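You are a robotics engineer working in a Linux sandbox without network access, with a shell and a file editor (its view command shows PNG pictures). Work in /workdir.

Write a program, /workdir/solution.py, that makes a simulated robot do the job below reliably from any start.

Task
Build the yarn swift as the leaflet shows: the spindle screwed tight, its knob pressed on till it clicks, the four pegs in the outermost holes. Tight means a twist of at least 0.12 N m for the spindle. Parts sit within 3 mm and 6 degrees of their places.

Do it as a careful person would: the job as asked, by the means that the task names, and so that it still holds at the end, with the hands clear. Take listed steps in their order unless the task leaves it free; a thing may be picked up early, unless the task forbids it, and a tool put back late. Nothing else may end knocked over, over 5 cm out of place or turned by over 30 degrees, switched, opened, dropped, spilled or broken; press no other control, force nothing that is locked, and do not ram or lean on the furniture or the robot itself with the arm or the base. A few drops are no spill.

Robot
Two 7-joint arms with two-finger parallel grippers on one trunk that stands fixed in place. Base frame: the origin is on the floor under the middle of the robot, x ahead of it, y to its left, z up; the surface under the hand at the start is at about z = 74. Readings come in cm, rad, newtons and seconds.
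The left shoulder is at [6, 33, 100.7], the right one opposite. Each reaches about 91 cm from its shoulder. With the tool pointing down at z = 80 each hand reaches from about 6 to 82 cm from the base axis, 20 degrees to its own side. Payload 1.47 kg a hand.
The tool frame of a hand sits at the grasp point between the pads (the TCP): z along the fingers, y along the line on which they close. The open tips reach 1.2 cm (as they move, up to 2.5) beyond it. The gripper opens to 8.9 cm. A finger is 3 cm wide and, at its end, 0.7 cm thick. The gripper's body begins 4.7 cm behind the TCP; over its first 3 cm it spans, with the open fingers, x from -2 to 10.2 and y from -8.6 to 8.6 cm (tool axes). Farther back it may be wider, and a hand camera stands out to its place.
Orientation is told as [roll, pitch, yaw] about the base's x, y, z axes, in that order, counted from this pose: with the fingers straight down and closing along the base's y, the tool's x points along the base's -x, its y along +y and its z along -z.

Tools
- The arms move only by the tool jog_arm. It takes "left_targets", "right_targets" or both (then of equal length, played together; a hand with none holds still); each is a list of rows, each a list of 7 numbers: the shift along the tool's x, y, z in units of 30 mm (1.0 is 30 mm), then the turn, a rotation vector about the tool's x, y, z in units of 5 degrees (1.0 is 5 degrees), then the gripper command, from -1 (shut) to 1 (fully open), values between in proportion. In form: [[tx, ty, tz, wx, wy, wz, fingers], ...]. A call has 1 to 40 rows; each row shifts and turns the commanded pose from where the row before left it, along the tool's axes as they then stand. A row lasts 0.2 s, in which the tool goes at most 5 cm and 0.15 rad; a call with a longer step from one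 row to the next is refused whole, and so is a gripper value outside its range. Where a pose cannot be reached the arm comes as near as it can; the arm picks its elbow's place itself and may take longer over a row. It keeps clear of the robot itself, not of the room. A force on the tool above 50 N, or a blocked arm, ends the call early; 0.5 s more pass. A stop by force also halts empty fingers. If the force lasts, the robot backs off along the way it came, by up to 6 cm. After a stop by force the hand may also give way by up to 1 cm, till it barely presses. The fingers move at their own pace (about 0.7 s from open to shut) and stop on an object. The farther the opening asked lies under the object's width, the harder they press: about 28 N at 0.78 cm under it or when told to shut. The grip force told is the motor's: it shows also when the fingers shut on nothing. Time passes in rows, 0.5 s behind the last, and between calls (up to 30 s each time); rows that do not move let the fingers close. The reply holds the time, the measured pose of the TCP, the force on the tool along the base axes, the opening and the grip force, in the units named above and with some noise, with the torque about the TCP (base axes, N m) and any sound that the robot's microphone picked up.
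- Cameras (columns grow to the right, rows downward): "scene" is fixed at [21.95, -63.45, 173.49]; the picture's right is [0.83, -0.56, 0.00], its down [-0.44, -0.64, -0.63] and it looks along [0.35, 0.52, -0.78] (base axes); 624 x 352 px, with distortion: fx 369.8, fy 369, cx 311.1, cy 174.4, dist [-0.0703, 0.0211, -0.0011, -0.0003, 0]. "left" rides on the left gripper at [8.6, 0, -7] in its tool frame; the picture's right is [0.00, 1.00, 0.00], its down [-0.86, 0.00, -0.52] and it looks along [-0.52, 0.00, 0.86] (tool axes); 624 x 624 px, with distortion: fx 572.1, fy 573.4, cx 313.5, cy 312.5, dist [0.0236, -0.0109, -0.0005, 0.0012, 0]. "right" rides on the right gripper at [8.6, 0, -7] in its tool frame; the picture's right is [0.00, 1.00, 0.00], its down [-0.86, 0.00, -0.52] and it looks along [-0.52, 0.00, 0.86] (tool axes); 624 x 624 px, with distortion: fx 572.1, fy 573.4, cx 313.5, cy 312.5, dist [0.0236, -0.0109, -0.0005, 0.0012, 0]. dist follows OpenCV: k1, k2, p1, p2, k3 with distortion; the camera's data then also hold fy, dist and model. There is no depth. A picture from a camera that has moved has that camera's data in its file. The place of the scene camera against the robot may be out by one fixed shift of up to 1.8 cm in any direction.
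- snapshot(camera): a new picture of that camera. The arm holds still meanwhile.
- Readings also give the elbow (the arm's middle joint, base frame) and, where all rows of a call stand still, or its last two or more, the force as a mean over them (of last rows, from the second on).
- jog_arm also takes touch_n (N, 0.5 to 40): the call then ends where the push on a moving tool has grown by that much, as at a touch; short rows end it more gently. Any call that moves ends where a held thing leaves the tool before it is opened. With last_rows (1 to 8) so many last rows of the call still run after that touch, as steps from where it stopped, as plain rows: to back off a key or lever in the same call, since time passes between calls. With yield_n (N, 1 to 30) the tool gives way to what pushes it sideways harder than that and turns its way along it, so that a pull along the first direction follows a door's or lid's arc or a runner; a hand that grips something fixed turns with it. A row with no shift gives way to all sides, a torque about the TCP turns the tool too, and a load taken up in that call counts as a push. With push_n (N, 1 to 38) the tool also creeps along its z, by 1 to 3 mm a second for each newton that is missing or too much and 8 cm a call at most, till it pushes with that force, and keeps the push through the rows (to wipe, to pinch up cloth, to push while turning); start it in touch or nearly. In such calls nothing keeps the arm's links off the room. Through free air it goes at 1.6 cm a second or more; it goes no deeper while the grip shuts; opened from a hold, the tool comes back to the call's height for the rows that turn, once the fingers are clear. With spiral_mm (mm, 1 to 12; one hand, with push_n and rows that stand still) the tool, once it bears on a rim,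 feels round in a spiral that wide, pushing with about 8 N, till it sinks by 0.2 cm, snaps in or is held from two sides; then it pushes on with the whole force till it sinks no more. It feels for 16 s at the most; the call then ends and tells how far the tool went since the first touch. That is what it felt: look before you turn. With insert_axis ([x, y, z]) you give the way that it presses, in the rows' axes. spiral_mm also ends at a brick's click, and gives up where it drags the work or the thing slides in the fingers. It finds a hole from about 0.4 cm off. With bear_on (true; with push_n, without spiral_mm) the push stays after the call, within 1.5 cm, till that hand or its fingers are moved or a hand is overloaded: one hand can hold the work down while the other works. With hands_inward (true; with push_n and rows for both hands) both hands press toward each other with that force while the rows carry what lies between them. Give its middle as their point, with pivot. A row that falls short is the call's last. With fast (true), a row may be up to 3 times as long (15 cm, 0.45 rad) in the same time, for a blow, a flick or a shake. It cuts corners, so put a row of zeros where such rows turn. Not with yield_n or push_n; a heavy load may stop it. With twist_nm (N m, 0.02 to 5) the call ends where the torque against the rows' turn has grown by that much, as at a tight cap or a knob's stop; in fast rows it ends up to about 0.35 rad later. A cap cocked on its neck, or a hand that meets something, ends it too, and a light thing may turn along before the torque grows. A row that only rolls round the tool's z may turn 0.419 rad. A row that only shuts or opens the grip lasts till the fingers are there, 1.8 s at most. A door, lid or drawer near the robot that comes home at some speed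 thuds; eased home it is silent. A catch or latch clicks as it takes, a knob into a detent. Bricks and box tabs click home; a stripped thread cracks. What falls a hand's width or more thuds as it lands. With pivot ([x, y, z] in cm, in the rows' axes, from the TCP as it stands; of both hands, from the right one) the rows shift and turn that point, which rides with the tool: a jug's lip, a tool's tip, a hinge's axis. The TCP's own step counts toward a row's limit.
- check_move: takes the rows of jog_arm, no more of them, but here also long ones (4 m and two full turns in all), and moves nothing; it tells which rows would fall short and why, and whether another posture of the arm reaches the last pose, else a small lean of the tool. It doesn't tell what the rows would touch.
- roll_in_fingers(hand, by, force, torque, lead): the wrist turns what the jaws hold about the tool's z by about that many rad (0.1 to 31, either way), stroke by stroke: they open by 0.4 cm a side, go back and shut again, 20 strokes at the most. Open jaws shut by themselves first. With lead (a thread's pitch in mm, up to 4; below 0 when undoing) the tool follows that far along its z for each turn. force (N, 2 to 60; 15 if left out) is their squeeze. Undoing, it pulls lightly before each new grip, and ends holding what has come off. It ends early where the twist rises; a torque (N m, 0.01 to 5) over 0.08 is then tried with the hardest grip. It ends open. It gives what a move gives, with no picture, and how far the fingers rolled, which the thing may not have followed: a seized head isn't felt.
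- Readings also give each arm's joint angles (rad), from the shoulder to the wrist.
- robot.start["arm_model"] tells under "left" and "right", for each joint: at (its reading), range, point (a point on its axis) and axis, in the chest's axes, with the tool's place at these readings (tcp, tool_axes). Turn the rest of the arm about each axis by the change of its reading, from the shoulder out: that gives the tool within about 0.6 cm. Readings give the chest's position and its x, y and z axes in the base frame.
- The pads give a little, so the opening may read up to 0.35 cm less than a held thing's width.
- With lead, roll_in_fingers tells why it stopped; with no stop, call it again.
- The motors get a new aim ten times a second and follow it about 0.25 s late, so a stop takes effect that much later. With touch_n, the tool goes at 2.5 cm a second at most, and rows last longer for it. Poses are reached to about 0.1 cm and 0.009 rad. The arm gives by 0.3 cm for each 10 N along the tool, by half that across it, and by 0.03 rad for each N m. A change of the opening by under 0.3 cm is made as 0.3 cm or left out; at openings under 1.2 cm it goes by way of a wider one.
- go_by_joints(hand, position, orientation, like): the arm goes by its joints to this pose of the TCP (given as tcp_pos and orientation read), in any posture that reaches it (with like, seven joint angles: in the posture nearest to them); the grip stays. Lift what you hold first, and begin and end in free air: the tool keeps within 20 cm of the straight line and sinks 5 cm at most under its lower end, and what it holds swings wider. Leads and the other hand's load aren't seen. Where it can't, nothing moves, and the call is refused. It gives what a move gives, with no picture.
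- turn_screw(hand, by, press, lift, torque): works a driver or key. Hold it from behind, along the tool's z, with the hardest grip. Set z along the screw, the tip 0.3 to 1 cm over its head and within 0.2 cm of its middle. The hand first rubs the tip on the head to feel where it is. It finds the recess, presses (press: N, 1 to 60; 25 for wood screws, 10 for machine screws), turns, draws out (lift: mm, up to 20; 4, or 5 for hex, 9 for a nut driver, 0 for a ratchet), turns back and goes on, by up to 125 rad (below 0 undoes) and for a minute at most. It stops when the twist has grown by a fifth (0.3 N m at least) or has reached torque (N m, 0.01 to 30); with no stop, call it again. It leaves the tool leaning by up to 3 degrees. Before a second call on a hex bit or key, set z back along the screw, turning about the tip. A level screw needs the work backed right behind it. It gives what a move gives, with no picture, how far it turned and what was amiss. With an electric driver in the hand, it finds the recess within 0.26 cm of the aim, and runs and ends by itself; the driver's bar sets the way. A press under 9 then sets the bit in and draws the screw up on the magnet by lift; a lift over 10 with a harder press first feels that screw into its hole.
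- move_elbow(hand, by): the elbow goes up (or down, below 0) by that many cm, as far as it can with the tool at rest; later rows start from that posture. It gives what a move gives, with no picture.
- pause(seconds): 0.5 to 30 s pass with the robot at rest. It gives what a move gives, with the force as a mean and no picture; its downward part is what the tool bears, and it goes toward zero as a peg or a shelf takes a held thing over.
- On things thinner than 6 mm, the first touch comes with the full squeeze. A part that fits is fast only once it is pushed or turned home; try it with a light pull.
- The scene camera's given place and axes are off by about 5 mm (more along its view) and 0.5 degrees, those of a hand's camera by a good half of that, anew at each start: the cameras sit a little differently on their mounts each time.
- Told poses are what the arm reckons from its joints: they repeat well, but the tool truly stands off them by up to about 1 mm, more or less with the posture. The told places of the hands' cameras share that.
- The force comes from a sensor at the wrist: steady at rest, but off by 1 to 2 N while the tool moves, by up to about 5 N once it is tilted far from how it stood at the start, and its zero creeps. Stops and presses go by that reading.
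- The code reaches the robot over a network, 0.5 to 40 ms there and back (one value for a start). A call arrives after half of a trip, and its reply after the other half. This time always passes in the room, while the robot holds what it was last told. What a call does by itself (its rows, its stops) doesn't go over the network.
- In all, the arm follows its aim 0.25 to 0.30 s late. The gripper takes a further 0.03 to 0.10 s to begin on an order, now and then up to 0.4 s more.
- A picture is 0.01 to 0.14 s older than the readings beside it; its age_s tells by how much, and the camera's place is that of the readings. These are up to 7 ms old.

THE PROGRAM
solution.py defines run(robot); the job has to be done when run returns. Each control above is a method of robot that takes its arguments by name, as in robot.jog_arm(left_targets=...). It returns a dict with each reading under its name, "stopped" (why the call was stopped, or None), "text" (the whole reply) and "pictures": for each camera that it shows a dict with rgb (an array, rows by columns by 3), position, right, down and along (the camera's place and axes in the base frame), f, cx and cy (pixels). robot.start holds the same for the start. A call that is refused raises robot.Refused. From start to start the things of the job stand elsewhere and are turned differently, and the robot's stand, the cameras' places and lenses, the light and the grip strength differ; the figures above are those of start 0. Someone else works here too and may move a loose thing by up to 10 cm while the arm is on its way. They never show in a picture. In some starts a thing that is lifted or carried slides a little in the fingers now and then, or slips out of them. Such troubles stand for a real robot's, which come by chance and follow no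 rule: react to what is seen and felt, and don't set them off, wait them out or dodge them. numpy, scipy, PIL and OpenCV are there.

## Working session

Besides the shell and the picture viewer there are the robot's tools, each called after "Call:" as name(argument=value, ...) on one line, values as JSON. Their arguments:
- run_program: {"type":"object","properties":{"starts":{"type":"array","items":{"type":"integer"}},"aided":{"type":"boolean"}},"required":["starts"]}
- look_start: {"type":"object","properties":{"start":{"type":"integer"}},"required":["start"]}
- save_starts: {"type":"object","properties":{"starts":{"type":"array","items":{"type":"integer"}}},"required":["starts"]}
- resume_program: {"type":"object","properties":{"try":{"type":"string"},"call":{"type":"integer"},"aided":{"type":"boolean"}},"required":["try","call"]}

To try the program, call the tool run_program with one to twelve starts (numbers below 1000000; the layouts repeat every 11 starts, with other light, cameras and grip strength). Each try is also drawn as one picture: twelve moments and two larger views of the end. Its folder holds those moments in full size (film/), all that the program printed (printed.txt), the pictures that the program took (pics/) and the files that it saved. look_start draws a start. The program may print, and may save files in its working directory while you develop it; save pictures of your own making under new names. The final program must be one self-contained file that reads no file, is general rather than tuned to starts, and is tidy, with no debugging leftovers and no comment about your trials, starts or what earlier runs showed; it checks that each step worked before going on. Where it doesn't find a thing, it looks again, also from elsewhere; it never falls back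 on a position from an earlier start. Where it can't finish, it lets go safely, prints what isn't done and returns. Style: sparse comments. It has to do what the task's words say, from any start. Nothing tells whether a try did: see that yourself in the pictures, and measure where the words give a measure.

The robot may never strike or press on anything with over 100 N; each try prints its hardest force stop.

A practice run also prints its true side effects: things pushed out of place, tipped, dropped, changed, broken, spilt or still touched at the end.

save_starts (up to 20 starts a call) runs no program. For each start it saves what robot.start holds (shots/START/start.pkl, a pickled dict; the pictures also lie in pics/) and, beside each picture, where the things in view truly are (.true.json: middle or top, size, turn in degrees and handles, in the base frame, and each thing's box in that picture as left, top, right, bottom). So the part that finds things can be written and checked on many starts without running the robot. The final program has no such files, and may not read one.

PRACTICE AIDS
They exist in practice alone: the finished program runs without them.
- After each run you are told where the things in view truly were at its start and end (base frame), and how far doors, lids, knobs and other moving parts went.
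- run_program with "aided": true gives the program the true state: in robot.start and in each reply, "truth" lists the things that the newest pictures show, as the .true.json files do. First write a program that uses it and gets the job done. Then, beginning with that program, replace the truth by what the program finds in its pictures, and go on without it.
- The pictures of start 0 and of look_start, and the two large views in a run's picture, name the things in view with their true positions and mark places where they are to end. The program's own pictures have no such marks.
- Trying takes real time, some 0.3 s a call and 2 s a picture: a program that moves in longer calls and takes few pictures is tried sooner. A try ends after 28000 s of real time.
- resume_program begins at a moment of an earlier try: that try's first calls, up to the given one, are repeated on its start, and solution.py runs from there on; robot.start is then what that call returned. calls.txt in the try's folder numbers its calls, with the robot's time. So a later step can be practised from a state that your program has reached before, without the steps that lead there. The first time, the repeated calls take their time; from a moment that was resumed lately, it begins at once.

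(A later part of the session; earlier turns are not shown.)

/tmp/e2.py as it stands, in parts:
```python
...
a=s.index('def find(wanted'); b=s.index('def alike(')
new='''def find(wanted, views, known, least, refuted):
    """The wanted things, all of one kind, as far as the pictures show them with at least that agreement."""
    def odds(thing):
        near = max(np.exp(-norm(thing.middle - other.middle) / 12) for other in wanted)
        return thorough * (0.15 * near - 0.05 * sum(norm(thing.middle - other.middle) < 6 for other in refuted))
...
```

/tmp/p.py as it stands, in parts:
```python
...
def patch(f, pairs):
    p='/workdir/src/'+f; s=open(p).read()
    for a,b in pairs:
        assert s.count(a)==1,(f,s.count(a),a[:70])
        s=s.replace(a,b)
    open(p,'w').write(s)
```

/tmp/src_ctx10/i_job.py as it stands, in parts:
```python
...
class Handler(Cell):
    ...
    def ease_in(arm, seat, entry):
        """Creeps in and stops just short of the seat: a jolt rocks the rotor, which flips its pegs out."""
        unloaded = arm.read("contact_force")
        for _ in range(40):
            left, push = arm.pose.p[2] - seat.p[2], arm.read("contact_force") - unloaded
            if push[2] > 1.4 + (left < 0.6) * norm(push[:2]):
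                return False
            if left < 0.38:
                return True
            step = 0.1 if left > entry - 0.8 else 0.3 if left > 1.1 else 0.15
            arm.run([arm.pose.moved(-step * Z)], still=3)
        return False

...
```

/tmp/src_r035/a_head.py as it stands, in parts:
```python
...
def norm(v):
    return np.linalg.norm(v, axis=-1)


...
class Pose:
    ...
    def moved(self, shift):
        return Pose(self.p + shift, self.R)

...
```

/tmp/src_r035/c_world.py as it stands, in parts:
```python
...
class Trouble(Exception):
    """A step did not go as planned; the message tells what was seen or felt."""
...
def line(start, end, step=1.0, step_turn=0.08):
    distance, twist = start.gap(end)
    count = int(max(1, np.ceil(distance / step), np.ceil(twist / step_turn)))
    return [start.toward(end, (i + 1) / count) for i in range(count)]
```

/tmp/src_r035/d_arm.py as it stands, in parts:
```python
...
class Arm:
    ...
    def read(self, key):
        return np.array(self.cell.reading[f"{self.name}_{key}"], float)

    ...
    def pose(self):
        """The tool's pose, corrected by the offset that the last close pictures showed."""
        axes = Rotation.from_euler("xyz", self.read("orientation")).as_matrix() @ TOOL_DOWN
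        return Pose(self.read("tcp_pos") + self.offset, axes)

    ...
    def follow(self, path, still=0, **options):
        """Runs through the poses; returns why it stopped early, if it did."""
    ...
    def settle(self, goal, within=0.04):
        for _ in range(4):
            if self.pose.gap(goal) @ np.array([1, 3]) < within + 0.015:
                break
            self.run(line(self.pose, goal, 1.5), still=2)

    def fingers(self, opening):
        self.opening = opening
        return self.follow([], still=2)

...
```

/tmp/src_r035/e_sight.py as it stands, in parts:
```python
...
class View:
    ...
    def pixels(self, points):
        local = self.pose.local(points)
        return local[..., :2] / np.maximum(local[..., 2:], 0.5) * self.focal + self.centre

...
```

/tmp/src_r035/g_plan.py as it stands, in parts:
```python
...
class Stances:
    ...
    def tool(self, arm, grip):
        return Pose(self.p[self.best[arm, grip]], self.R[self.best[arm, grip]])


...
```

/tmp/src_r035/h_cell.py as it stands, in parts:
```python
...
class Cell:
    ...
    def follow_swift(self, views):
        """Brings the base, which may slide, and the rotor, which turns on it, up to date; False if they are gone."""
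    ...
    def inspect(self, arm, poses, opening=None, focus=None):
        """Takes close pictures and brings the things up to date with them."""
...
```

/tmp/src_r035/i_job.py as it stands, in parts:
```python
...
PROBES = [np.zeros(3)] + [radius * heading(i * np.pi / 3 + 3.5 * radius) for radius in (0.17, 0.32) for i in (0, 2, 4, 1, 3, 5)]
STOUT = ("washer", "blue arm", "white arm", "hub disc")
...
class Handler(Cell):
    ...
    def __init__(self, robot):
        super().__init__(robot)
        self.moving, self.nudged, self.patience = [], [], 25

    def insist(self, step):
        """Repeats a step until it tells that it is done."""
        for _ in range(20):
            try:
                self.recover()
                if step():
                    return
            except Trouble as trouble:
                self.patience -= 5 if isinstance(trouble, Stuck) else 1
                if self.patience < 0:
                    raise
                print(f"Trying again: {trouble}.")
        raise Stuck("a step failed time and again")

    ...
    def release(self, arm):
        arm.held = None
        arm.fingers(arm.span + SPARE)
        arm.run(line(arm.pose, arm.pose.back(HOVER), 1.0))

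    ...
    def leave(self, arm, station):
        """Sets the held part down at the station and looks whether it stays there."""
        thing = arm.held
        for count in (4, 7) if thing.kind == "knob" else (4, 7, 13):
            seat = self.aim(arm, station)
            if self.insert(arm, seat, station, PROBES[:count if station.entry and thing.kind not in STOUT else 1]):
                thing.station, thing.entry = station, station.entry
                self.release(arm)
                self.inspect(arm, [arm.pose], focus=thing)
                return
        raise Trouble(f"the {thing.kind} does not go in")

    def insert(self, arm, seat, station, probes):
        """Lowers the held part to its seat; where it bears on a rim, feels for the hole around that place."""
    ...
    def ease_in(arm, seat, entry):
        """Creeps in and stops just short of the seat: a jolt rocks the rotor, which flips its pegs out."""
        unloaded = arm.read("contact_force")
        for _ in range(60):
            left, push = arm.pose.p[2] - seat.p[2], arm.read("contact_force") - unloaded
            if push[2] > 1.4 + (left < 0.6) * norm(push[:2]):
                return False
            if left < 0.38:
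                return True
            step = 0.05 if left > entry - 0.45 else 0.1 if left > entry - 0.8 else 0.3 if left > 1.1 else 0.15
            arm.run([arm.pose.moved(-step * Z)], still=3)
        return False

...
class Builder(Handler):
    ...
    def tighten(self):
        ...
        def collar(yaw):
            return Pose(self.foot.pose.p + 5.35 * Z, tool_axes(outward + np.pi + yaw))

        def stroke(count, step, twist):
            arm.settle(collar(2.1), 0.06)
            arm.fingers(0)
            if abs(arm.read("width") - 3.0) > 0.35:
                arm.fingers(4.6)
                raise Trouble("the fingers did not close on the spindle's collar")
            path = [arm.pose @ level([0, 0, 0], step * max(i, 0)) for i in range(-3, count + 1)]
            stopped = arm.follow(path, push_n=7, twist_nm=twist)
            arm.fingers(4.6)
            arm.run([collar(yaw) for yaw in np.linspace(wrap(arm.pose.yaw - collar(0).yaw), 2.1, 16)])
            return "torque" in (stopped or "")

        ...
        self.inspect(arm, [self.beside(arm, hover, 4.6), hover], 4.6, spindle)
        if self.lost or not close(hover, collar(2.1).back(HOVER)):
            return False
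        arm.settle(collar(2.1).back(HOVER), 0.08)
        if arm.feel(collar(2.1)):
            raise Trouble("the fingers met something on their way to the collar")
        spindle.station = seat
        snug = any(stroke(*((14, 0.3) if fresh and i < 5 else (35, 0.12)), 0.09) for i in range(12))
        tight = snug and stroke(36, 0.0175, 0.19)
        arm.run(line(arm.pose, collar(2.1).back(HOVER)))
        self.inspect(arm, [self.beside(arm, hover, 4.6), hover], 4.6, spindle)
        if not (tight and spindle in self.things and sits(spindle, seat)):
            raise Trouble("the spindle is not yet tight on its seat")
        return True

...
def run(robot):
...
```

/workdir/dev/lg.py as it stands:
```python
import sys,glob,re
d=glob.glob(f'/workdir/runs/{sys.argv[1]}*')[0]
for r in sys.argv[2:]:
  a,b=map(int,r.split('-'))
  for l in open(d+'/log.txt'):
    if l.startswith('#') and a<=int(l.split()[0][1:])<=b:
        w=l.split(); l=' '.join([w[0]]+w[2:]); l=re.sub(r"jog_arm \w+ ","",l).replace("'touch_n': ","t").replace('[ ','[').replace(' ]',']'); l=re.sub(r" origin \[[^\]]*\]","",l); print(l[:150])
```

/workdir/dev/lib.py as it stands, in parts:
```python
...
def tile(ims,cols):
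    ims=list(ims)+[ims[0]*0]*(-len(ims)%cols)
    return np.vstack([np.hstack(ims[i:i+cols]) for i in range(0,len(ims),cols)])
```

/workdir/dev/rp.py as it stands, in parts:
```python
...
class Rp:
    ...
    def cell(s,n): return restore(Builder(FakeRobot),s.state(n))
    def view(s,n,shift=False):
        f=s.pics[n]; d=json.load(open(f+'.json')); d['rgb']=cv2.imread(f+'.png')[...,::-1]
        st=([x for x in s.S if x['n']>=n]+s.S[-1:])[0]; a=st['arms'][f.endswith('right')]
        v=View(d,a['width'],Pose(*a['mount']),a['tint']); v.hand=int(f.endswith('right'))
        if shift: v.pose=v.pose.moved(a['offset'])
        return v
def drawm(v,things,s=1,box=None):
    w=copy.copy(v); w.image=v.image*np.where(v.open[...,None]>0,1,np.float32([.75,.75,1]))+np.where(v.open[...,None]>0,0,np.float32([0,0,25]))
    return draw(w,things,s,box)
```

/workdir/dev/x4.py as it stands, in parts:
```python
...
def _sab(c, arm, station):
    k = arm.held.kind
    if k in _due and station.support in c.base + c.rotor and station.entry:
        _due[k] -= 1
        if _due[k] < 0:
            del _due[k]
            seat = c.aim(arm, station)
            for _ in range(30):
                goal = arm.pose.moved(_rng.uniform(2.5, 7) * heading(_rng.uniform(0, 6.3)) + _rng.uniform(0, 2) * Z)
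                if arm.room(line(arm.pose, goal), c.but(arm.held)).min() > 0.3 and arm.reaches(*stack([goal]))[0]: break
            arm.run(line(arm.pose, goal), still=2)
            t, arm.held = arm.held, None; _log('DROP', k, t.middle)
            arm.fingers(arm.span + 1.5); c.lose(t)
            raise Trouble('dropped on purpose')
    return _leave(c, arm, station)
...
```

Call:
resume_program(try="035_start79", call=210, aided=true)

```text
start 79: the program ran to its end; ended at 455 s after 30 calls; force stops 0; side effects: swi foot is still touched; picture: runs/039_start79/film.png
truly, at the start (base frame, cm): cross foot middle [62.3, 31.7, 76.1], turned 101.0 degrees; glide washer middle [74.4, -11.0, 75.3], turned -132.0 degrees; blue swift arm middle [52.5, 19.5, 75.8], turned -90.0 degrees; white swift arm middle [56.5, -43.9, 75.7], turned 85.0 degrees; hub disc middle [65.4, -41.7, 75.3], turned -39.0 degrees; skein peg middle [65.4, 11.6, 79.7], turned -93.0 degrees; skein peg middle [80.7, -44.8, 78.8], turned -120.0 degrees; skein peg middle [64.4, -36.2, 79.7], turned -141.0 degrees; skein peg middle [87.5, -33.4, 75.1], turned 115.0 degrees; crank pin middle [70.4, 29.2, 78.0], turned -114.0 degrees; crank grip middle [81.2, 25.6, 76.7], turned 38.0 degrees; spindle middle [73.8, 11.8, 76.1], turned -106.0 degrees; spindle knob middle [68.4, -26.3, 76.1], turned -174.0 degrees; swift foot middle [65.0, -3.0, 76.1], turned -90.0 degrees; swift work board middle [65.0, -3.0, 75.4], turned -90.0 degrees
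truly, at the end (base frame, cm): cross foot middle [65.0, -2.9, 76.1], turned -178.0 degrees; glide washer middle [74.4, -10.9, 75.3], turned -132.0 degrees; blue swift arm middle [52.5, 19.5, 75.8], turned -90.0 degrees; white swift arm middle [56.5, -43.9, 75.7], turned 85.0 degrees; hub disc middle [65.5, -41.7, 75.3], turned -39.0 degrees; skein peg middle [65.4, 11.6, 79.7], turned -93.0 degrees; skein peg middle [80.7, -44.8, 78.8], turned -120.0 degrees; skein peg middle [64.5, -36.2, 79.7], turned -141.0 degrees; skein peg middle [87.5, -33.4, 75.1], turned 115.0 degrees; crank pin middle [70.4, 29.3, 78.0], turned -114.0 degrees; crank grip middle [81.2, 25.7, 76.7], turned 38.0 degrees; spindle middle [65.0, -2.9, 79.2], turned 122.0 degrees; spindle knob middle [68.5, -26.2, 76.1], turned -174.0 degrees; swift foot middle [65.0, -2.9, 76.1], turned -88.0 degrees; swift work board middle [65.0, -3.0, 75.4], turned -90.0 degrees; swift leaflet middle [93.4, -1.8, 87.3], turned -89.0 degrees
indle123.0  foot-178.0 -1:0.14 -1:0.11 -3:0.11 [indle122.0  foot-178.0] -3:0.06 -5:0.08 -6:0.03 [indle122.0  foot-178.0] -7:0.05 -8:0.08 -9:0.13 [indle122.0  foot-178.0] -10:0.18 -10:0.19 -11:0.24 [indle122.0  foot-178.0]
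calls 240 real 861 cpu 1
```

```bash
cd /workdir; cat > /tmp/e5.py <<'E'
import sys; sys.path.insert(0,'/tmp')
from p import patch
patch('i_job.py',[('''            arm.settle(collar(2.1), 0.06)
            arm.fingers(0)
''','''            arm.settle(collar(2.1), 0.06)
            idle = arm.read("torque")[2]
            arm.fingers(0)
'''),
('''            stopped = arm.follow(path, push_n=7, twist_nm=twist)
''','''            wound = np.clip(arm.read("torque")[2] - idle, -0.08, 0.2 * twist)
            stopped = arm.follow(path, push_n=8, twist_nm=float(twist - wound))
'''),
('stroke(36, 0.0175, 0.19)','stroke(36, 0.0175, 0.2)')])
E
python3 /tmp/e5.py; sed -i "s/\"'push_n': 7\" in l/\"twist_nm\" in l/" dev/sum.py; python3 dev/sum.py 035 | grep -v "EXAMINED\|trued True\|END\|TROUBLE in glide" | sed -E 's/ [0-9]+s +hold/ hold/; s/ origin \[[^]]*\]//' | cut -c1-150
```

```text
== 035_start69
 cross_foot#39 spindle#39 spindle#123tttttttTT washer#211 blue_arm#233 white_arm#252 hub_disc#272 knob#293v/3! peg#447v/4 peg#528 peg#569 peg#610 cran
#68 LOSE cross foot [62.54 34.97 79.56]
#68 TROUBLE in take : the cross foot left the fingers
#74 FOUND cross foot [62.59 34.89 76.09] tilt 0 q0.92
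#83 LOSE cross foot [62.59 34.86 81.01]
#83 TROUBLE in take : the cross foot left the fingers
#89 FOUND cross foot [62.51 35.23 76.08] tilt 0 q0.92
#97 LOSE cross foot [62.53 35.29 79.37]
#97 TROUBLE in take : the cross foot left the fingers
#103 FOUND cross foot [62.56 35.25 76.09] tilt 0 q0.92
#335 TEXT heard: thud stopped in row 16 (left hand): the held thing left the tool; the commanded pose is now the measure
#335 LOSE knob [44.23 -2.83 86.98]
#342 FOUND knob [34.94 11.52 75.15] tilt 0 q0.66
#345 LOSE knob [34.94 11.52 75.15]
#345 FOUND knob [35.33 11.13 74.75] tilt 122 q0.86
#399 LOSE knob [42.56 7. 75.53]
#399 FOUND knob [42.6 6.16 75.15] tilt 0 q0.79
== 035_start70
 cross_foot#39 spindle#39 spindle#112tttttttTT washer#202s blue_arm#227 white_arm#250 hub_disc#273 knob#296/4! peg#346 peg#389 peg#433 peg#472 crank_p
#62 LOSE spindle [42.39 2.09 75.36]
#71 FOUND spindle [42.55 1.78 75.3 ] tilt 103 q0.68
== 035_start71
 cross_foot#39 washer#39 spindle#101v/3tttttttTT washer#216 blue_arm#239 white_arm#258 hub_disc#279 knob#300! peg#331 peg#375 peg#418 peg#514v crank_p
#50 TROUBLE in grip : the fingers did not close on the washer as planned
#54 LOSE washer [70.98 7.87 75.31]
#54 FOUND washer [74. -0.49 75.33] tilt 0 q0.70
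== 035_start72
 cross_foot#39 peg#39 spindle#82tttttttTT washer#167s blue_arm#190 white_arm#210 hub_disc#234 knob#257/3! peg#301 peg#346 peg#388 peg#435v/3 crank_pin
#554 LOSE crank grip [66.68 27.67 80.25]
#554 TROUBLE in take : the crank grip left the fingers
#560 FOUND crank grip [66.69 27.47 76.69] tilt 1 q0.80
#619 SWIVEL blue arm 4.3121386531120365
#629 trued False foot [65.53 -3.24 74.9 ] -87.3 facing -89.8 rotor -42.4 []
== 035_start73
 cross_foot#39 spindle#60/2tttttttTT washer#149 blue_arm#173 white_arm#195s hub_disc#219s knob#242! peg#276 peg#320 peg#363 peg#403 crank_pin#447 cran
== 035_start74
 cross_foot#39 spindle#60vtttttttTT washer#184 blue_arm#206 white_arm#225 hub_disc#244 knob#266! peg#299 peg#343 peg#387 peg#428v/3 crank_pin#599 cran
#51 hold cross foot mid [ 0.02 -0.    0.42] rot [ 0.  -6.1 -0.1] q0.71
#69 LOSE spindle [71.59 28.93 79.5 ]
#69 TROUBLE in take : the spindle left the fingers
#75 FOUND spindle [71.6 28.43 76.18] tilt 103 q0.72
#121 LOSE peg [68.88 -1.72 76.95]
#121 FOUND peg [68.01 -2.45 76.01] tilt 92 q0.58
#438 hold peg mid [-0.01 -0.    0.23] rot [ 0.   0.4 -0. ] q0.67
#491 LOSE peg [53.83 0.88 84.73]
#499 FOUND peg [60.4 0.32 75.99] tilt 92 q0.74
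#511 hold peg mid [-0.22  0.01 -0.2 ] rot [ 0.  -0.2  0.1] q0.74
#513 TROUBLE in leave : there is no room to set the peg down
#513 REFUGE board [42.36 7.06 75.3 ]
#517 LOSE peg [41.8 11.92 76.92]
#525 FOUND peg [39.81 12.24 75.1 ] tilt 92 q0.71
#698 SWIVEL blue arm 8.852280784070052
#708 trued False foot [64.99 12.08 74.9 ] -90.9 facing -89.8 rotor -46.2 []
== 035_start75
 cross_foot#39 spindle#61tttttttTT washer#158 blue_arm#194 white_arm#215 peg#215 hub_disc#258 knob#281! peg#341 peg#411 peg#454 peg#630 crank_pin#672 
#167 TROUBLE in grip : the fingers did not close on the washer as planned
#171 LOSE washer [ 69.1 -20.33 75.31]
#171 FOUND washer [ 73.17 -15.6 75.32] tilt 0 q0.74
#320 NOT IN off [ 0.14 -0.19 1.19]
#572 NOT IN off [ 0.07 -0.13 1.79]
== 035_start76
 cross_foot#39 spindle#75v/2tttttttTT washer#216s blue_arm#242 peg#242 white_arm#285 hub_disc#306 knob#330! peg#366 peg#409 peg#454 peg#493 crank_pin#
#44 LOSE cross foot [62.5 35.05 76.08]
#50 FOUND cross foot [57.18 30.35 76.08] tilt 0 q0.94
#130 NOT IN off [ 0.02 -0.21 1.6 ]
== 035_start77
 cross_foot#39/3 spindle#73vtttttttTT washer#180 blue_arm#206 white_arm#224 hub_disc#248 knob#268v! peg#363 peg#406 peg#449 peg#490 crank_pin#532 cran
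#77 LOSE spindle [70.85 9.9 76.2 ]
#77 FOUND spindle [71.01 10.39 76.19] tilt 103 q0.76
#95 LOSE spindle [42.59 -3.01 75.32]
#95 FOUND spindle [42.88 -2.83 75.29] tilt 103 q0.59
#184 LOSE washer [ 62.89 -19.15 75.79]
#184 FOUND washer [ 69.06 -17.41 75.31] tilt 0 q0.65
#323 LOSE knob [42.57 -3.05 75.54]
#330 FOUND knob [41.89 -2.85 75.15] tilt 0 q0.70
== 035_start78
 cross_foot#39 spindle#62vtttttttTT washer#194 blue_arm#216 white_arm#236 hub_disc#259 knob#283! peg#319 peg#362 peg#408 peg#505v/2 crank_pin#573 cran
#86 LOSE spindle [42.41 -3.05 75.33]
#93 FOUND spindle [42.79 -2.91 75.29] tilt 103 q0.64
#101 LOSE spindle [42.77 -2.9 78.81]
#101 TROUBLE in take : the spindle left the fingers
#109 FOUND spindle [42.89 -1.36 75.29] tilt 103 q0.67
#515 hold peg mid [0.19 0.01 0.22] rot [ 0.  -0.4  0.1] q0.74
== 035_start79
 cross_foot#39/3 spindle#87v/4tttttttTT washer#215 blue_arm#235 white_arm#257 hub_disc#277 knob#299/5! peg#374 peg#418 peg#463v peg#787v crank_pin#891
#51 LOSE cross foot [62.22 31.72 86.16]
#57 FOUND cross foot [63.17 32.21 76.08] tilt 0 q0.92
#332 NOT IN off [ 0.08 -0.15 1.25]
#472 TEXT heard: thud stopped in row 13 (right hand): the held thing left the tool; the commanded pose is now the measur
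#472 LOSE peg [ 78.52 -26.03 90.21]
#478 FOUND peg [ 70.16 -37.76 76.01] tilt 92 q0.80
#488 hold peg mid [-0.01 -0.01  1.08] rot [-0.  -0.3 -0.3] q0.54
#493 LOSE peg [ 75.42 -21.02 80.78]
#493 TROUBLE in insert : the peg left the fingers
#501 FOUND peg [ 83.27 -20.3 75.09] tilt 92 q0.72
#511 LOSE peg [ 83.24 -25.8 75.1 ]
#517 FOUND peg [ 83.26 -20.26 75.09] tilt 92 q0.75
#527 LOSE peg [ 83.34 -17.24 75.09]
#535 FOUND peg [ 83.22 -17.33 75.09] tilt 92 q0.72
#535 SWIVEL blue arm -39.74091984654693
#547 SWIVEL blue arm -10.995771772419985
#569 LOSE peg [ 83.26 -14.31 75.08]
#577 FOUND peg [ 83.24 -14.76 75.1 ] tilt 92 q0.83
#587 LOSE peg [ 83.24 -26.16 75.1 ]
#593 FOUND peg [ 83.4 -16. 75.1] tilt 92 q0.78
#603 LOSE peg [ 83.39 -12.86 75.1 ]
#611 FOUND peg [ 83.33 -14.19 75.1 ] tilt 92 q0.86
#621 LOSE peg [ 83.34 -25.54 75.09]
#627 FOUND peg [ 83.53 -15.28 75.1 ] tilt 92 q0.77
#637 LOSE peg [ 83.54 -25.26 75.1 ]
#643 FOUND peg [ 84.25 -24.2 75.11] tilt 92 q0.61
#661 LOSE peg [ 84.39 -27.07 75.11]
#667 FOUND peg [ 84.37 -25.11 75.1 ] tilt 92 q0.70
#822 LOSE peg [45.27 6.79 85.3 ]
#830 FOUND peg [33.67 7.64 75.11] tilt 92 q0.61
#902 LOSE crank pin [70.36 29.22 90.89]
#908 FOUND crank pin [70.32 29.17 78. ] tilt 1 q0.80
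#1013 SWIVEL blue arm 41.37897211485245
#1026 trued False foot [64.78 -2.92 74.89] -87.6 facing -90.0 rotor -55.2 []
#1034 SWIVEL blue arm 12.471478450482346
#1045 trued False foot [64.84 -2.9 74.89] -87.5 facing -90.0 rotor -43.0 []
```

```bash
cd /workdir; python3 dev/lg.py 035_start69 58-112 | grep -v "inspect\|FOUND\|TROUBLE" | cut -c1-125; grep -E "^(68|83|97) " runs/035_start69/text.txt | cut -c1-200; python3 dev/lg.py 035_start74 428-491 | cut -c1-125
```

```text
#61 plan cross foot 0.5 left w3.6 c0.0 lean0d yaw-90 -> foot goal
#65 plan cross foot -1.0 left w3.6 c0.0 lean0d yaw-90 -> foot goal
#68 12 {t8} row 9 : the held thing left the tool p [62.5 31.06 81.08] F [-0.2 0.6 0.1] T [-0.1, -0.03, 0.0] w 0.0
#68 LOSE cross foot [62.54 34.97 79.56]
#74 plan cross foot 0.5 left w3.6 c0.0 lean0u yaw90 -> foot goal
#78 plan cross foot -1.0 left w3.6 c0.0 lean0u yaw90 -> foot goal
#83 12 {t8} row 12 : the held thing left the tool p [62.55 38.63 82.38] F [-1. 0.8 -0.7] T [-0.11, -0.15, 0.0] w 0.0
#83 LOSE cross foot [62.59 34.86 81.01]
#89 plan cross foot 0.8 left w3.6 c0.0 lean0d yaw-90 -> foot goal
#93 plan cross foot -0.7 left w3.6 c0.0 lean0u yaw-90 -> foot goal
#97 12 {t8} row 9 : the held thing left the tool p [62.51 38.95 80.81] F [-0.6 0.9 -0.7] T [-0.13, -0.09, 0.0] w 1.2
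#97 LOSE cross foot [62.53 35.29 79.37]
#103 plan cross foot 0.8 left w3.6 c0.0 lean0u yaw90 -> foot goal
#107 plan cross foot -0.7 left w3.6 c0.0 lean0u yaw90 -> foot goal
#111 taken w 3.6 grip 27.8
#428 inspect right 1 offset [-0.27 0.03 -0.02] peg q0.85 at [53.75 22.94 84.34]
#428 BRING peg [67.92 -2.28 76.02] 1
#428 plan peg 6.9 right w1.3 c0.3 lean10u yaw156 -> board via
#432 inspect right 2 offset [-0.12 0.03 0.07] peg q0.77 at [67.91 -2.27 75.97]
#432 plan peg 5.4 right w1.3 c0.3 lean10u yaw156 -> board via
#436 taken w 1.23 grip 28.0
#438 hold peg mid [-0.01 -0. 0.23] rot [0. 0.4 -0.] q0.67
#440 hold peg mid [0. -0. 0.] rot [0. 0.2 0.1] q0.65
#440 inspect right 2 offset [-0.1 0.07 -0.04] foot
#440 insert lean1u yaw-90 told seat [42.46 11.86 77.2]
#445 4 {t3} p [42.4 11.92 77.15] F [0. 0.1 -0.1] T [-0.01, 0.0, -0.01] w 1.23
#445 inserted off [-0.06 0.06 -0.05]
#449 inspect right 1 offset [-0.08 0.01 0.03] peg q0.73 at [42.3 11.78 75.1]
#449 plan peg 2.8 right w1.3 c0.8 lean62u yaw-90 -> white arm goal
#453 inspect right 2 offset [-0.1 -0.15 0.05] peg q0.83 at [42.29 11.78 75.09]
#453 plan peg 1.3 right w1.3 c0.8 lean62u yaw-90 -> white arm goal
#458 taken w 1.23 grip 27.9
#460 hold peg mid [-0. -0. 0.] rot [0.2 0.1 -0.1] q0.48
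#462 hold peg mid [0. 0. 0.] rot [0. 0.2 -0.] q0.46
#462 inspect right 2 offset [-0.2 -0.07 -0.03] foot
#462 aim shift [-0.01 -0.01 0.]
#462 insert lean30d yaw140 told seat [55.25 -0.05 85.63]
#487 inserted off [0.09 -0.08 0.38]
#491 LOSE peg [53.83 0.88 84.73]
#491 inspect right 1 offset [-0.14 0.02 0.05] peg q0.05 at [53.83 0.88 84.73] LOST ['peg']
```

```bash
cd /workdir; awk '$1>=462 && $1<=490 {print $1,$10,$11,$12}' runs/035_start74/q.txt | tr '\n' ';'; cat > /tmp/k9.py <<'E'
exec(open('/workdir/dev/rp.py').read())
R=Rp('runs/035_start74'); ims=[]
for n in (460,462,491):
    c=R.cell(462); v=R.view(n,True); pg=c.arms[1].held; p=c.places[pg].mouth; u=np.clip(v.pixels(p).astype(int),200,424)
    pg.pose=v.tool.moved(c.arms[1].offset)@c.arms[1].hold
    ims.append(drawm(v,[c.parts[2]]+[pg]*(n<490),1,(u[0]-200,u[1]-200,400,400)))
cv2.imwrite('/tmp/a.png',tile(ims,3))
E
OMP_NUM_THREADS=1 python3 /tmp/k9.py
```

```text
463 55.22 -0.11 87.49;464 55.31 -0.03 87.5;465 55.21 -0.01 87.51;466 55.27 -0.04 87.41;467 55.28 -0.04 87.43;468 55.27 -0.07 87.35;469 55.28 -0.07 87.35;470 55.26 -0.06 87.22;471 55.26 -0.06 87.22;472 55.26 -0.08 87.12;473 55.27 -0.08 87.13;474 55.28 -0.06 87.02;475 55.28 -0.07 87.02;476 55.33 -0.13 86.94;477 55.33 -0.13 86.94;478 55.31 -0.14 86.82;479 55.32 -0.14 86.83;480 55.31 -0.11 86.72;481 55.31 -0.11 86.72;482 55.33 -0.14 86.63;483 55.32 -0.13 86.53;484 55.35 -0.13 86.44;485 55.33 -0.13 86.33;486 55.32 -0.12 86.21;487 55.34 -0.13 86.01;488 55.34 -0.13 86.02;489 57.05 -1.59 89.92;490 57.05 -1.6 89.92;
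```

View /tmp/a.png

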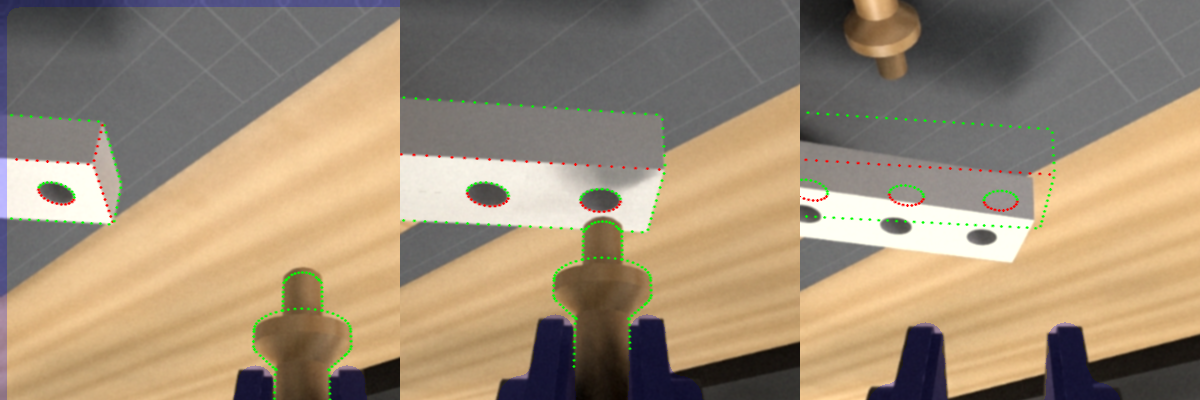

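```bash
cd /workdir; cat > /tmp/e6.py <<'E'
import sys; sys.path.insert(0,'/tmp')
from p import patch
patch('i_job.py',[('''        for _ in range(60):
            left, push''','''        for _ in range(40):
            left, push'''),
('''0.05 if left > entry - 0.45 else 0.1 if left''','''0.1 if left'''),
('''            if self.insert(arm, seat, station, PROBES[:count if station.entry and thing.kind not in STOUT else 1]):
                thing.station, thing.entry = station, station.entry
                self.release(arm)
                self.inspect(arm, [arm.pose], focus=thing)
                return
        raise Trouble(f"the {thing.kind} does not go in")
''','''            if not self.insert(arm, seat, station, PROBES[:count if station.entry and thing.kind not in STOUT else 1]):
                continue
            if station.rocks and self.swung_away(arm, station):
                arm.run(line(arm.pose, arm.pose.moved((station.entry + 1) * Z), 0.3))
                continue
            thing.station, thing.entry = station, station.entry
            self.release(arm)
            self.inspect(arm, [arm.pose], focus=thing)
            return
        raise Trouble(f"the {thing.kind} does not go in")

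    def swung_away(self, arm, station):
        """Whether a picture shows that the rotor has turned from under the held part."""
        mouth, view = station.mouth, arm.view()
        view.pose = view.pose.moved(arm.offset)
        self.follow_swift([view])
        return norm(station.mouth - mouth) > 0.9
'''),
('[], [], 25','[], [], 40'),('for _ in range(20):\n            try:','for _ in range(30):\n            try:')])
E
python3 /tmp/e6.py; python3 dev/lg.py 035_start75 454-630 | cut -c1-125;  awk '$1>=467 && $1<=626 {if (p && $12-p>0.15) printf "%s %s %s %s; ", n,x,y,p; n=$1;x=$10;y=$11;p=$12}' runs/035_start75/q.txt
```

```text
#454 inspect right 1 offset [-0.07 -0.09 0.01] peg q0.83 at [53.91 -13.83 84.34]
#454 BRING peg [70.81 -40.44 79.68] 1
#454 plan peg 0.2 right w2.0 c0.0 lean15u yaw170 -> blue arm goal
#458 inspect right 2 offset [0.07 -0. 0.02] peg q0.81 at [70.81 -40.44 79.68]
#458 plan peg -1.3 right w2.0 c0.0 lean15u yaw170 -> blue arm goal
#463 taken w 1.92 grip 27.8
#465 hold peg mid [0.01 0.08 0.01] rot [-1.1 0.1 -0.3] q0.78
#467 hold peg mid [-0. 0.01 -0.] rot [-0.1 -0.1 -0.1] q0.84
#467 inspect right 2 offset [-0.01 -0.05 0.01] foot
#467 aim shift [-0.01 -0.01 -0.]
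#467 insert lean15u yaw-160 told seat [75.64 -14.07 89.34]
#572 NOT IN off [0.07 -0.13 1.79]
#574 hold peg mid [-0.01 0.01 -0.01] rot [-0.2 -0.1 -0.1] q0.77
#576 hold peg mid [-0. 0.01 -0.] rot [-0.1 0. -0.] q0.77
#576 inspect right 2 offset [0.05 -0.01 0.04] foot
#576 aim shift [-0. 0. 0.]
#576 insert lean15u yaw-171 told seat [75.39 -14.13 89.29]
#626 inserted off [0.16 0.03 0.31]
#630 inspect right 1 offset [0.03 -0.08 0.01] peg q0.81 at [75.94 -13.98 84.37]
#630 BRING peg [79.33 -37.73 79.69] 1
#630 plan peg 0.3 right w2.0 c0.0 lean15u yaw180 -> blue arm goal
492 75.74 -14.14 89.86; 493 75.74 -14.08 91.05; 519 75.77 -14.0 89.87; 546 75.56 -13.98 89.88; 571 75.7 -14.14 89.91; 572 75.71 -14.2 91.13; 601 75.45 -14.12 89.84; 
```

```bash
cd /workdir && ls && wc -l src/* && cat dev/build.py && cat dev/wrap.py
```

```text
data
dev
pics
runs
shots
solution.py
src
start0
tab.py
v
   109 src/a_head.py
   210 src/b_shapes.py
    82 src/c_world.py
   246 src/d_arm.py
   229 src/e_sight.py
   324 src/f_find.py
   282 src/g_plan.py
   291 src/h_cell.py
   507 src/i_job.py
  2280 total
import glob,sys,pickle,base64
args=sys.argv[1:]
s=''.join(open(f).read() for f in sorted(glob.glob('/workdir/src/*.py')))
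for f in args:
    if ':' in f:
        run,n=f.split(':'); n=int(n); d=glob.glob(f'/workdir/runs/{run}*')[0]
        st=[x for x in pickle.load(open(d+'/states.pkl','rb')) if x['n']<=n][-1]; print('state',st['n'],st['tag'])
        s+=open('/workdir/dev/restore.py').read()+open('/workdir/dev/model1.py').read()+f'''
import base64
_ST=pickle.loads(base64.b64decode({base64.b64encode(pickle.dumps(st))!r}))
def resumed(robot):
    _S['n']={n}; _S['pics']=50
    robot.start=dict(robot.pause(seconds=0.5),arm_model=MODEL)
    return restore(Builder(robot),_ST)
'''
    else: s+=open(f'/workdir/dev/{f}.py').read()
compile(s,'solution.py','exec'); open('/workdir/solution.py','w').write(s); print(len(s.splitlines()),'lines')


# ================= dev wrapper =================
import pickle, time, traceback
np.set_printoptions(precision=2, suppress=True, linewidth=200)
_Q = open('q.txt', 'w'); _T = open('text.txt', 'w'); _L = open('log.txt', 'w'); _REC = []; _S = dict(n=0, truth={}, t0=time.time(), pics=0)
NAMES={'cross foot':'cross foot','glide washer':'washer','blue swift arm':'blue arm','white swift arm':'white arm','hub disc':'hub disc','skein peg':'peg','crank pin':'crank pin','crank grip':'crank grip','spindle':'spindle','spindle knob':'knob','swift foot':'foot'}
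def _log(*a): print(f"#{_S['n']} {time.time()-_S['t0']:.0f}s", *a, file=_L, flush=True)
def _tr(thing):
    c = [t for t in _S.get('last') or [] if NAMES.get(t['name']) == thing.kind]
    if not c: return ''
    t = min(c, key=lambda t: norm(t['centre'] - thing.middle))
    return f" |err {thing.middle - t['centre']} tilt {angle(thing.pose.axis, Z)/DEG:.1f}/{t['tilt']}" + ('' if thing.shape.round else f" dyaw {wrap(thing.pose.yaw/DEG - t['yaw'], 180):.1f}")
class _Robot:
    def __init__(s, r): s.r, s.start, s.Refused = r, r.start, r.Refused
    def __getattr__(s, name):
        def f(**k):
            r = getattr(s.r, name)(**k); _S['n'] += 1
            if name == 'snapshot':
                _S['last'] = r.get('truth'); _S['pics'] += 1
                for t in r.get('truth') or []:
                    key = t['name']; old = _S['truth'].setdefault(key, [])
                    if not any(norm(np.array(t['centre']) - c) < 1.0 for c in old): old.append(np.array(t['centre'])); _S['pics'] > 18 and _log('   truth', key, t['centre'], 'tilt', t['tilt'])
            else:
                h = k.get('hand') or ('left' if 'left_targets' in k else 'right')
                opts = {a: b for a, b in k.items() if a.endswith('_n') or a.endswith('_nm')}
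                snd = {a: b for a, b in r.items() if 'sound' in a.lower() and b}
                if (r['stopped'] or opts or snd) and not (set(opts) == {'touch_n'} and opts['touch_n'] > 3 and not r['stopped']) or _S.get('verbose'):
                    _log('    ', name, h, len(k.get(h + '_targets', [])), opts, (r['stopped'] or '').replace('stopped in ', '').replace('(left hand)', '').replace('(right hand)', '').replace('the force on the tool changed by as much as was asked', 'TOUCH')[:50].split('; the comm')[0], 'p', np.array(r[h + '_tcp_pos']), 'F', np.array(r[h + '_contact_force']), 'T', np.round(r[h + '_torque'], 3).tolist(), 'w', r[h + '_width'], snd or '')
                print(_S['n'], h, *r[h + '_joint angles'], *r[h + '_tcp_pos'], *r[h + '_orientation'], *r[h + '_elbow'], file=_Q, flush=True)
                extra = [l for l in r['text'].split('\n') if not l.startswith(('left_', 'right_', 'chest', 'clock', 'left joints', 'right joints', 'stopped in row', 'the left tool went', 'the right tool went'))]
                if extra: print(_S['n'], *extra, file=_T, flush=True)
                for word in ('heard', 'short'):
                    if word in r['text']: _log('    TEXT', r['text'][max(0, r['text'].index(word) - 60):r['text'].index(word) + 140].replace('\n', ' '))
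            return r
        return f
def _wrap(cls, name, before=None, after=None):
    old = getattr(cls, name)
    def f(*a, **k):
        x = before and before(*a, **k)
        try: r = old(*a, **k)
        except Trouble as t:
            if not hasattr(t, 'seen'): t.seen = 1; _log('TROUBLE in', name, ':', t)
            raise
        after and after(r, x, *a, **k)
        return r
    setattr(cls, name, f)
def _state(c):
    ix = lambda t: c.parts.index(t)
    return dict(n=_S['n'], fixed=[(t.kind, t.pose.p, t.pose.R) for t in c.things if not t.loose], parts=[(t.pose.p, t.pose.R, t.entry, t.station and (t.station.support.kind, t.station.support.pose.p, t.station.local.p, t.station.local.R, t.station.entry)) for t in c.parts], lost=[ix(t) for t in c.lost], base=[ix(t) for t in c.base], facing=c.facing, places={ix(t): (ix(s.support), s.local.p) for t, s in c.places.items()}, rotor=[ix(t) for t in c.rotor], reading={k: v for k, v in c.reading.items() if k.startswith(('left_', 'right_'))},
        arms=[dict(mount=(a.mount.p, a.mount.R), tint=a.tint, offset=a.offset, opening=a.opening, span=a.span, width=a.width, held=a.held and ix(a.held), hold=a.hold and (a.hold.p, a.hold.R)) for a in c.arms])
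def _rec(c, tag): _REC.append(dict(_state(c), tag=tag)); pickle.dump(_REC, open('states.pkl', 'wb'))
def _lean(t): return f"lean{angle(t.axis,-Z)/DEG:.0f}{'u' if t.R[2,0]>0 else 'd'} yaw{np.arctan2(-t.R[1,0],-t.R[0,0])/DEG:.0f}"
def _after_inspect(views, x, c, arm, poses, opening=None, focus=None):
    _rec(c, 'inspect')
    _log('  inspect', arm.name, len(poses), 'offset', arm.offset, (f"{focus.kind} q{agreement(focus, views, c.things):.2f} at {focus.middle}" + _tr(focus)) if focus else 'foot' + _tr(c.foot), 'LOST ' + str([t.kind for t in c.lost]) if c.lost else '')
def _before_hold(c, arm, view): return arm.hold, view.open
def _after_hold(r, x, c, arm, view):
    m = arm.held.shape.middle; d = turn_of(arm.hold.R @ x[0].R.T) / DEG; v = view.shaded(); v.open = x[1]; t = arm.held.at(view.tool @ arm.hold)
    _log('  hold', arm.held.kind, 'mid', arm.hold(m) - x[0](m), 'origin', arm.hold.p - x[0].p, 'rot', d.round(1), f'q{agreement(t, [v]):.2f}', _tr(t))
_wrap(Cell, 'inspect', None, _after_inspect)
_wrap(Cell, 'check_hold', _before_hold, _after_hold)
_wrap(Cell, 'correct', lambda c, arm, *a: arm.offset, lambda r, x, c, arm, v, t, re, w=None: w is not None and _log('  aim shift', arm.offset - x))
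_wrap(Cell, 'lose', lambda c, t: _log('  LOSE', t.kind, t.middle))
_wrap(Cell, 'seek', lambda c, v, l: list(c.lost), lambda r, x, c, v, l: [_log('  FOUND', t.kind, t.middle, f'tilt {angle(t.pose.axis, Z)/DEG:.0f} q{agreement(t, v, c.things):.2f}') for t in x if t not in c.lost])
_wrap(Cell, 'survey', None, lambda r, x, c: _rec(c, 'survey'))
_wrap(Route, 'first_move', None, lambda r, x, ro, f=None: f and _log('  plan', ro.thing.kind, r and f"{ro.cost:.1f} {r[0].name} w{ro.grips.widths[r[2]]} c{ro.grips.costs[r[2]]:.1f} {_lean(r[1])} -> {r[3].support.kind} {'goal' if r[3] in ro.goals else 'via'}" + (f' slide {ro.slide}' if norm(ro.slide) else '')))
_wrap(Builder, 'bring', lambda c, t, g: (_log('BRING', t.kind, t.middle, len(g)), _rec(c, 'bring ' + t.kind)))
_wrap(Builder, 'take', None, lambda r, x, c, ro, f: r and _log('  taken w', r[0].read('width'), 'grip', r[0].read('grasp_force')))
_wrap(Builder, 'leave', lambda c, a, s: None)
_wrap(Builder, 'insert', lambda c, arm, seat, e, p: _log('  insert', _lean(seat), 'told seat', seat.p - arm.offset), lambda r, x, c, arm, seat, e, p: _log('  inserted' if r else '  NOT IN', 'off', arm.pose.p - seat.p))
_wrap(Builder, 'tighten', lambda c: (_log('TIGHTEN'), _rec(c, 'tighten')))
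_wrap(Builder, 'press', lambda c, *a: (_log('PRESS'), _rec(c, 'press')))
_wrap(Builder, 'true_up', lambda c: (_log('TRUE UP'), _rec(c, 'true up')), lambda r, x, c: _log('  trued', r, 'foot', c.foot.pose.p, f'{c.foot.pose.yaw/DEG:.1f} facing {c.facing/DEG:.1f} rotor {c.rotor[0].pose.yaw/DEG:.1f}', [t.kind for t in c.missing]))
_wrap(Cell, 'overview', None, lambda r, x, c, a: _rec(c, 'overview'))
_wrap(Builder, 'swivel', lambda c, g, b, by: _log('SWIVEL', b.kind, by / DEG))
_wrap(Builder, 'grip', None)
_wrap(Builder, 'unblock', lambda c, ro: _log('UNBLOCK', ro.thing.kind, ro.thing.middle))
_wrap(Builder, 'nudge', lambda c, t: (_log('NUDGE', t.kind, t.middle), _rec(c, 'nudge')), lambda r, x, c, t: _log('  nudged', r, [(_lean(a), a.p, b) for a, b in c.nudged[-1:]]))
_wrap(Builder, 'refuge', None, lambda r, x, c, a: _log('  REFUGE', r.support.kind, r.pose.p))
_wrap(Cell, 'examine', None, lambda r, x, c, k: (_rec(c, 'examine'), _log('  EXAMINED', k.middle, _tr(k))))
_wrap(Arm, 'glide', None)
_wrap(Builder, 'recover', lambda c: time.time() - _S['t0'] > 5400 and 1 / 0)
_run = run
def run(robot):
    try: _run(_Robot(robot))
    except Exception: print(traceback.format_exc()[-1200:]); _log(traceback.format_exc())
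    _log('END', 'pics', _S['pics'], 'cpu', round(time.process_time())); print('calls', _S['n'], 'real', round(time.time() - _S['t0']), 'cpu', round(time.process_time()))
```

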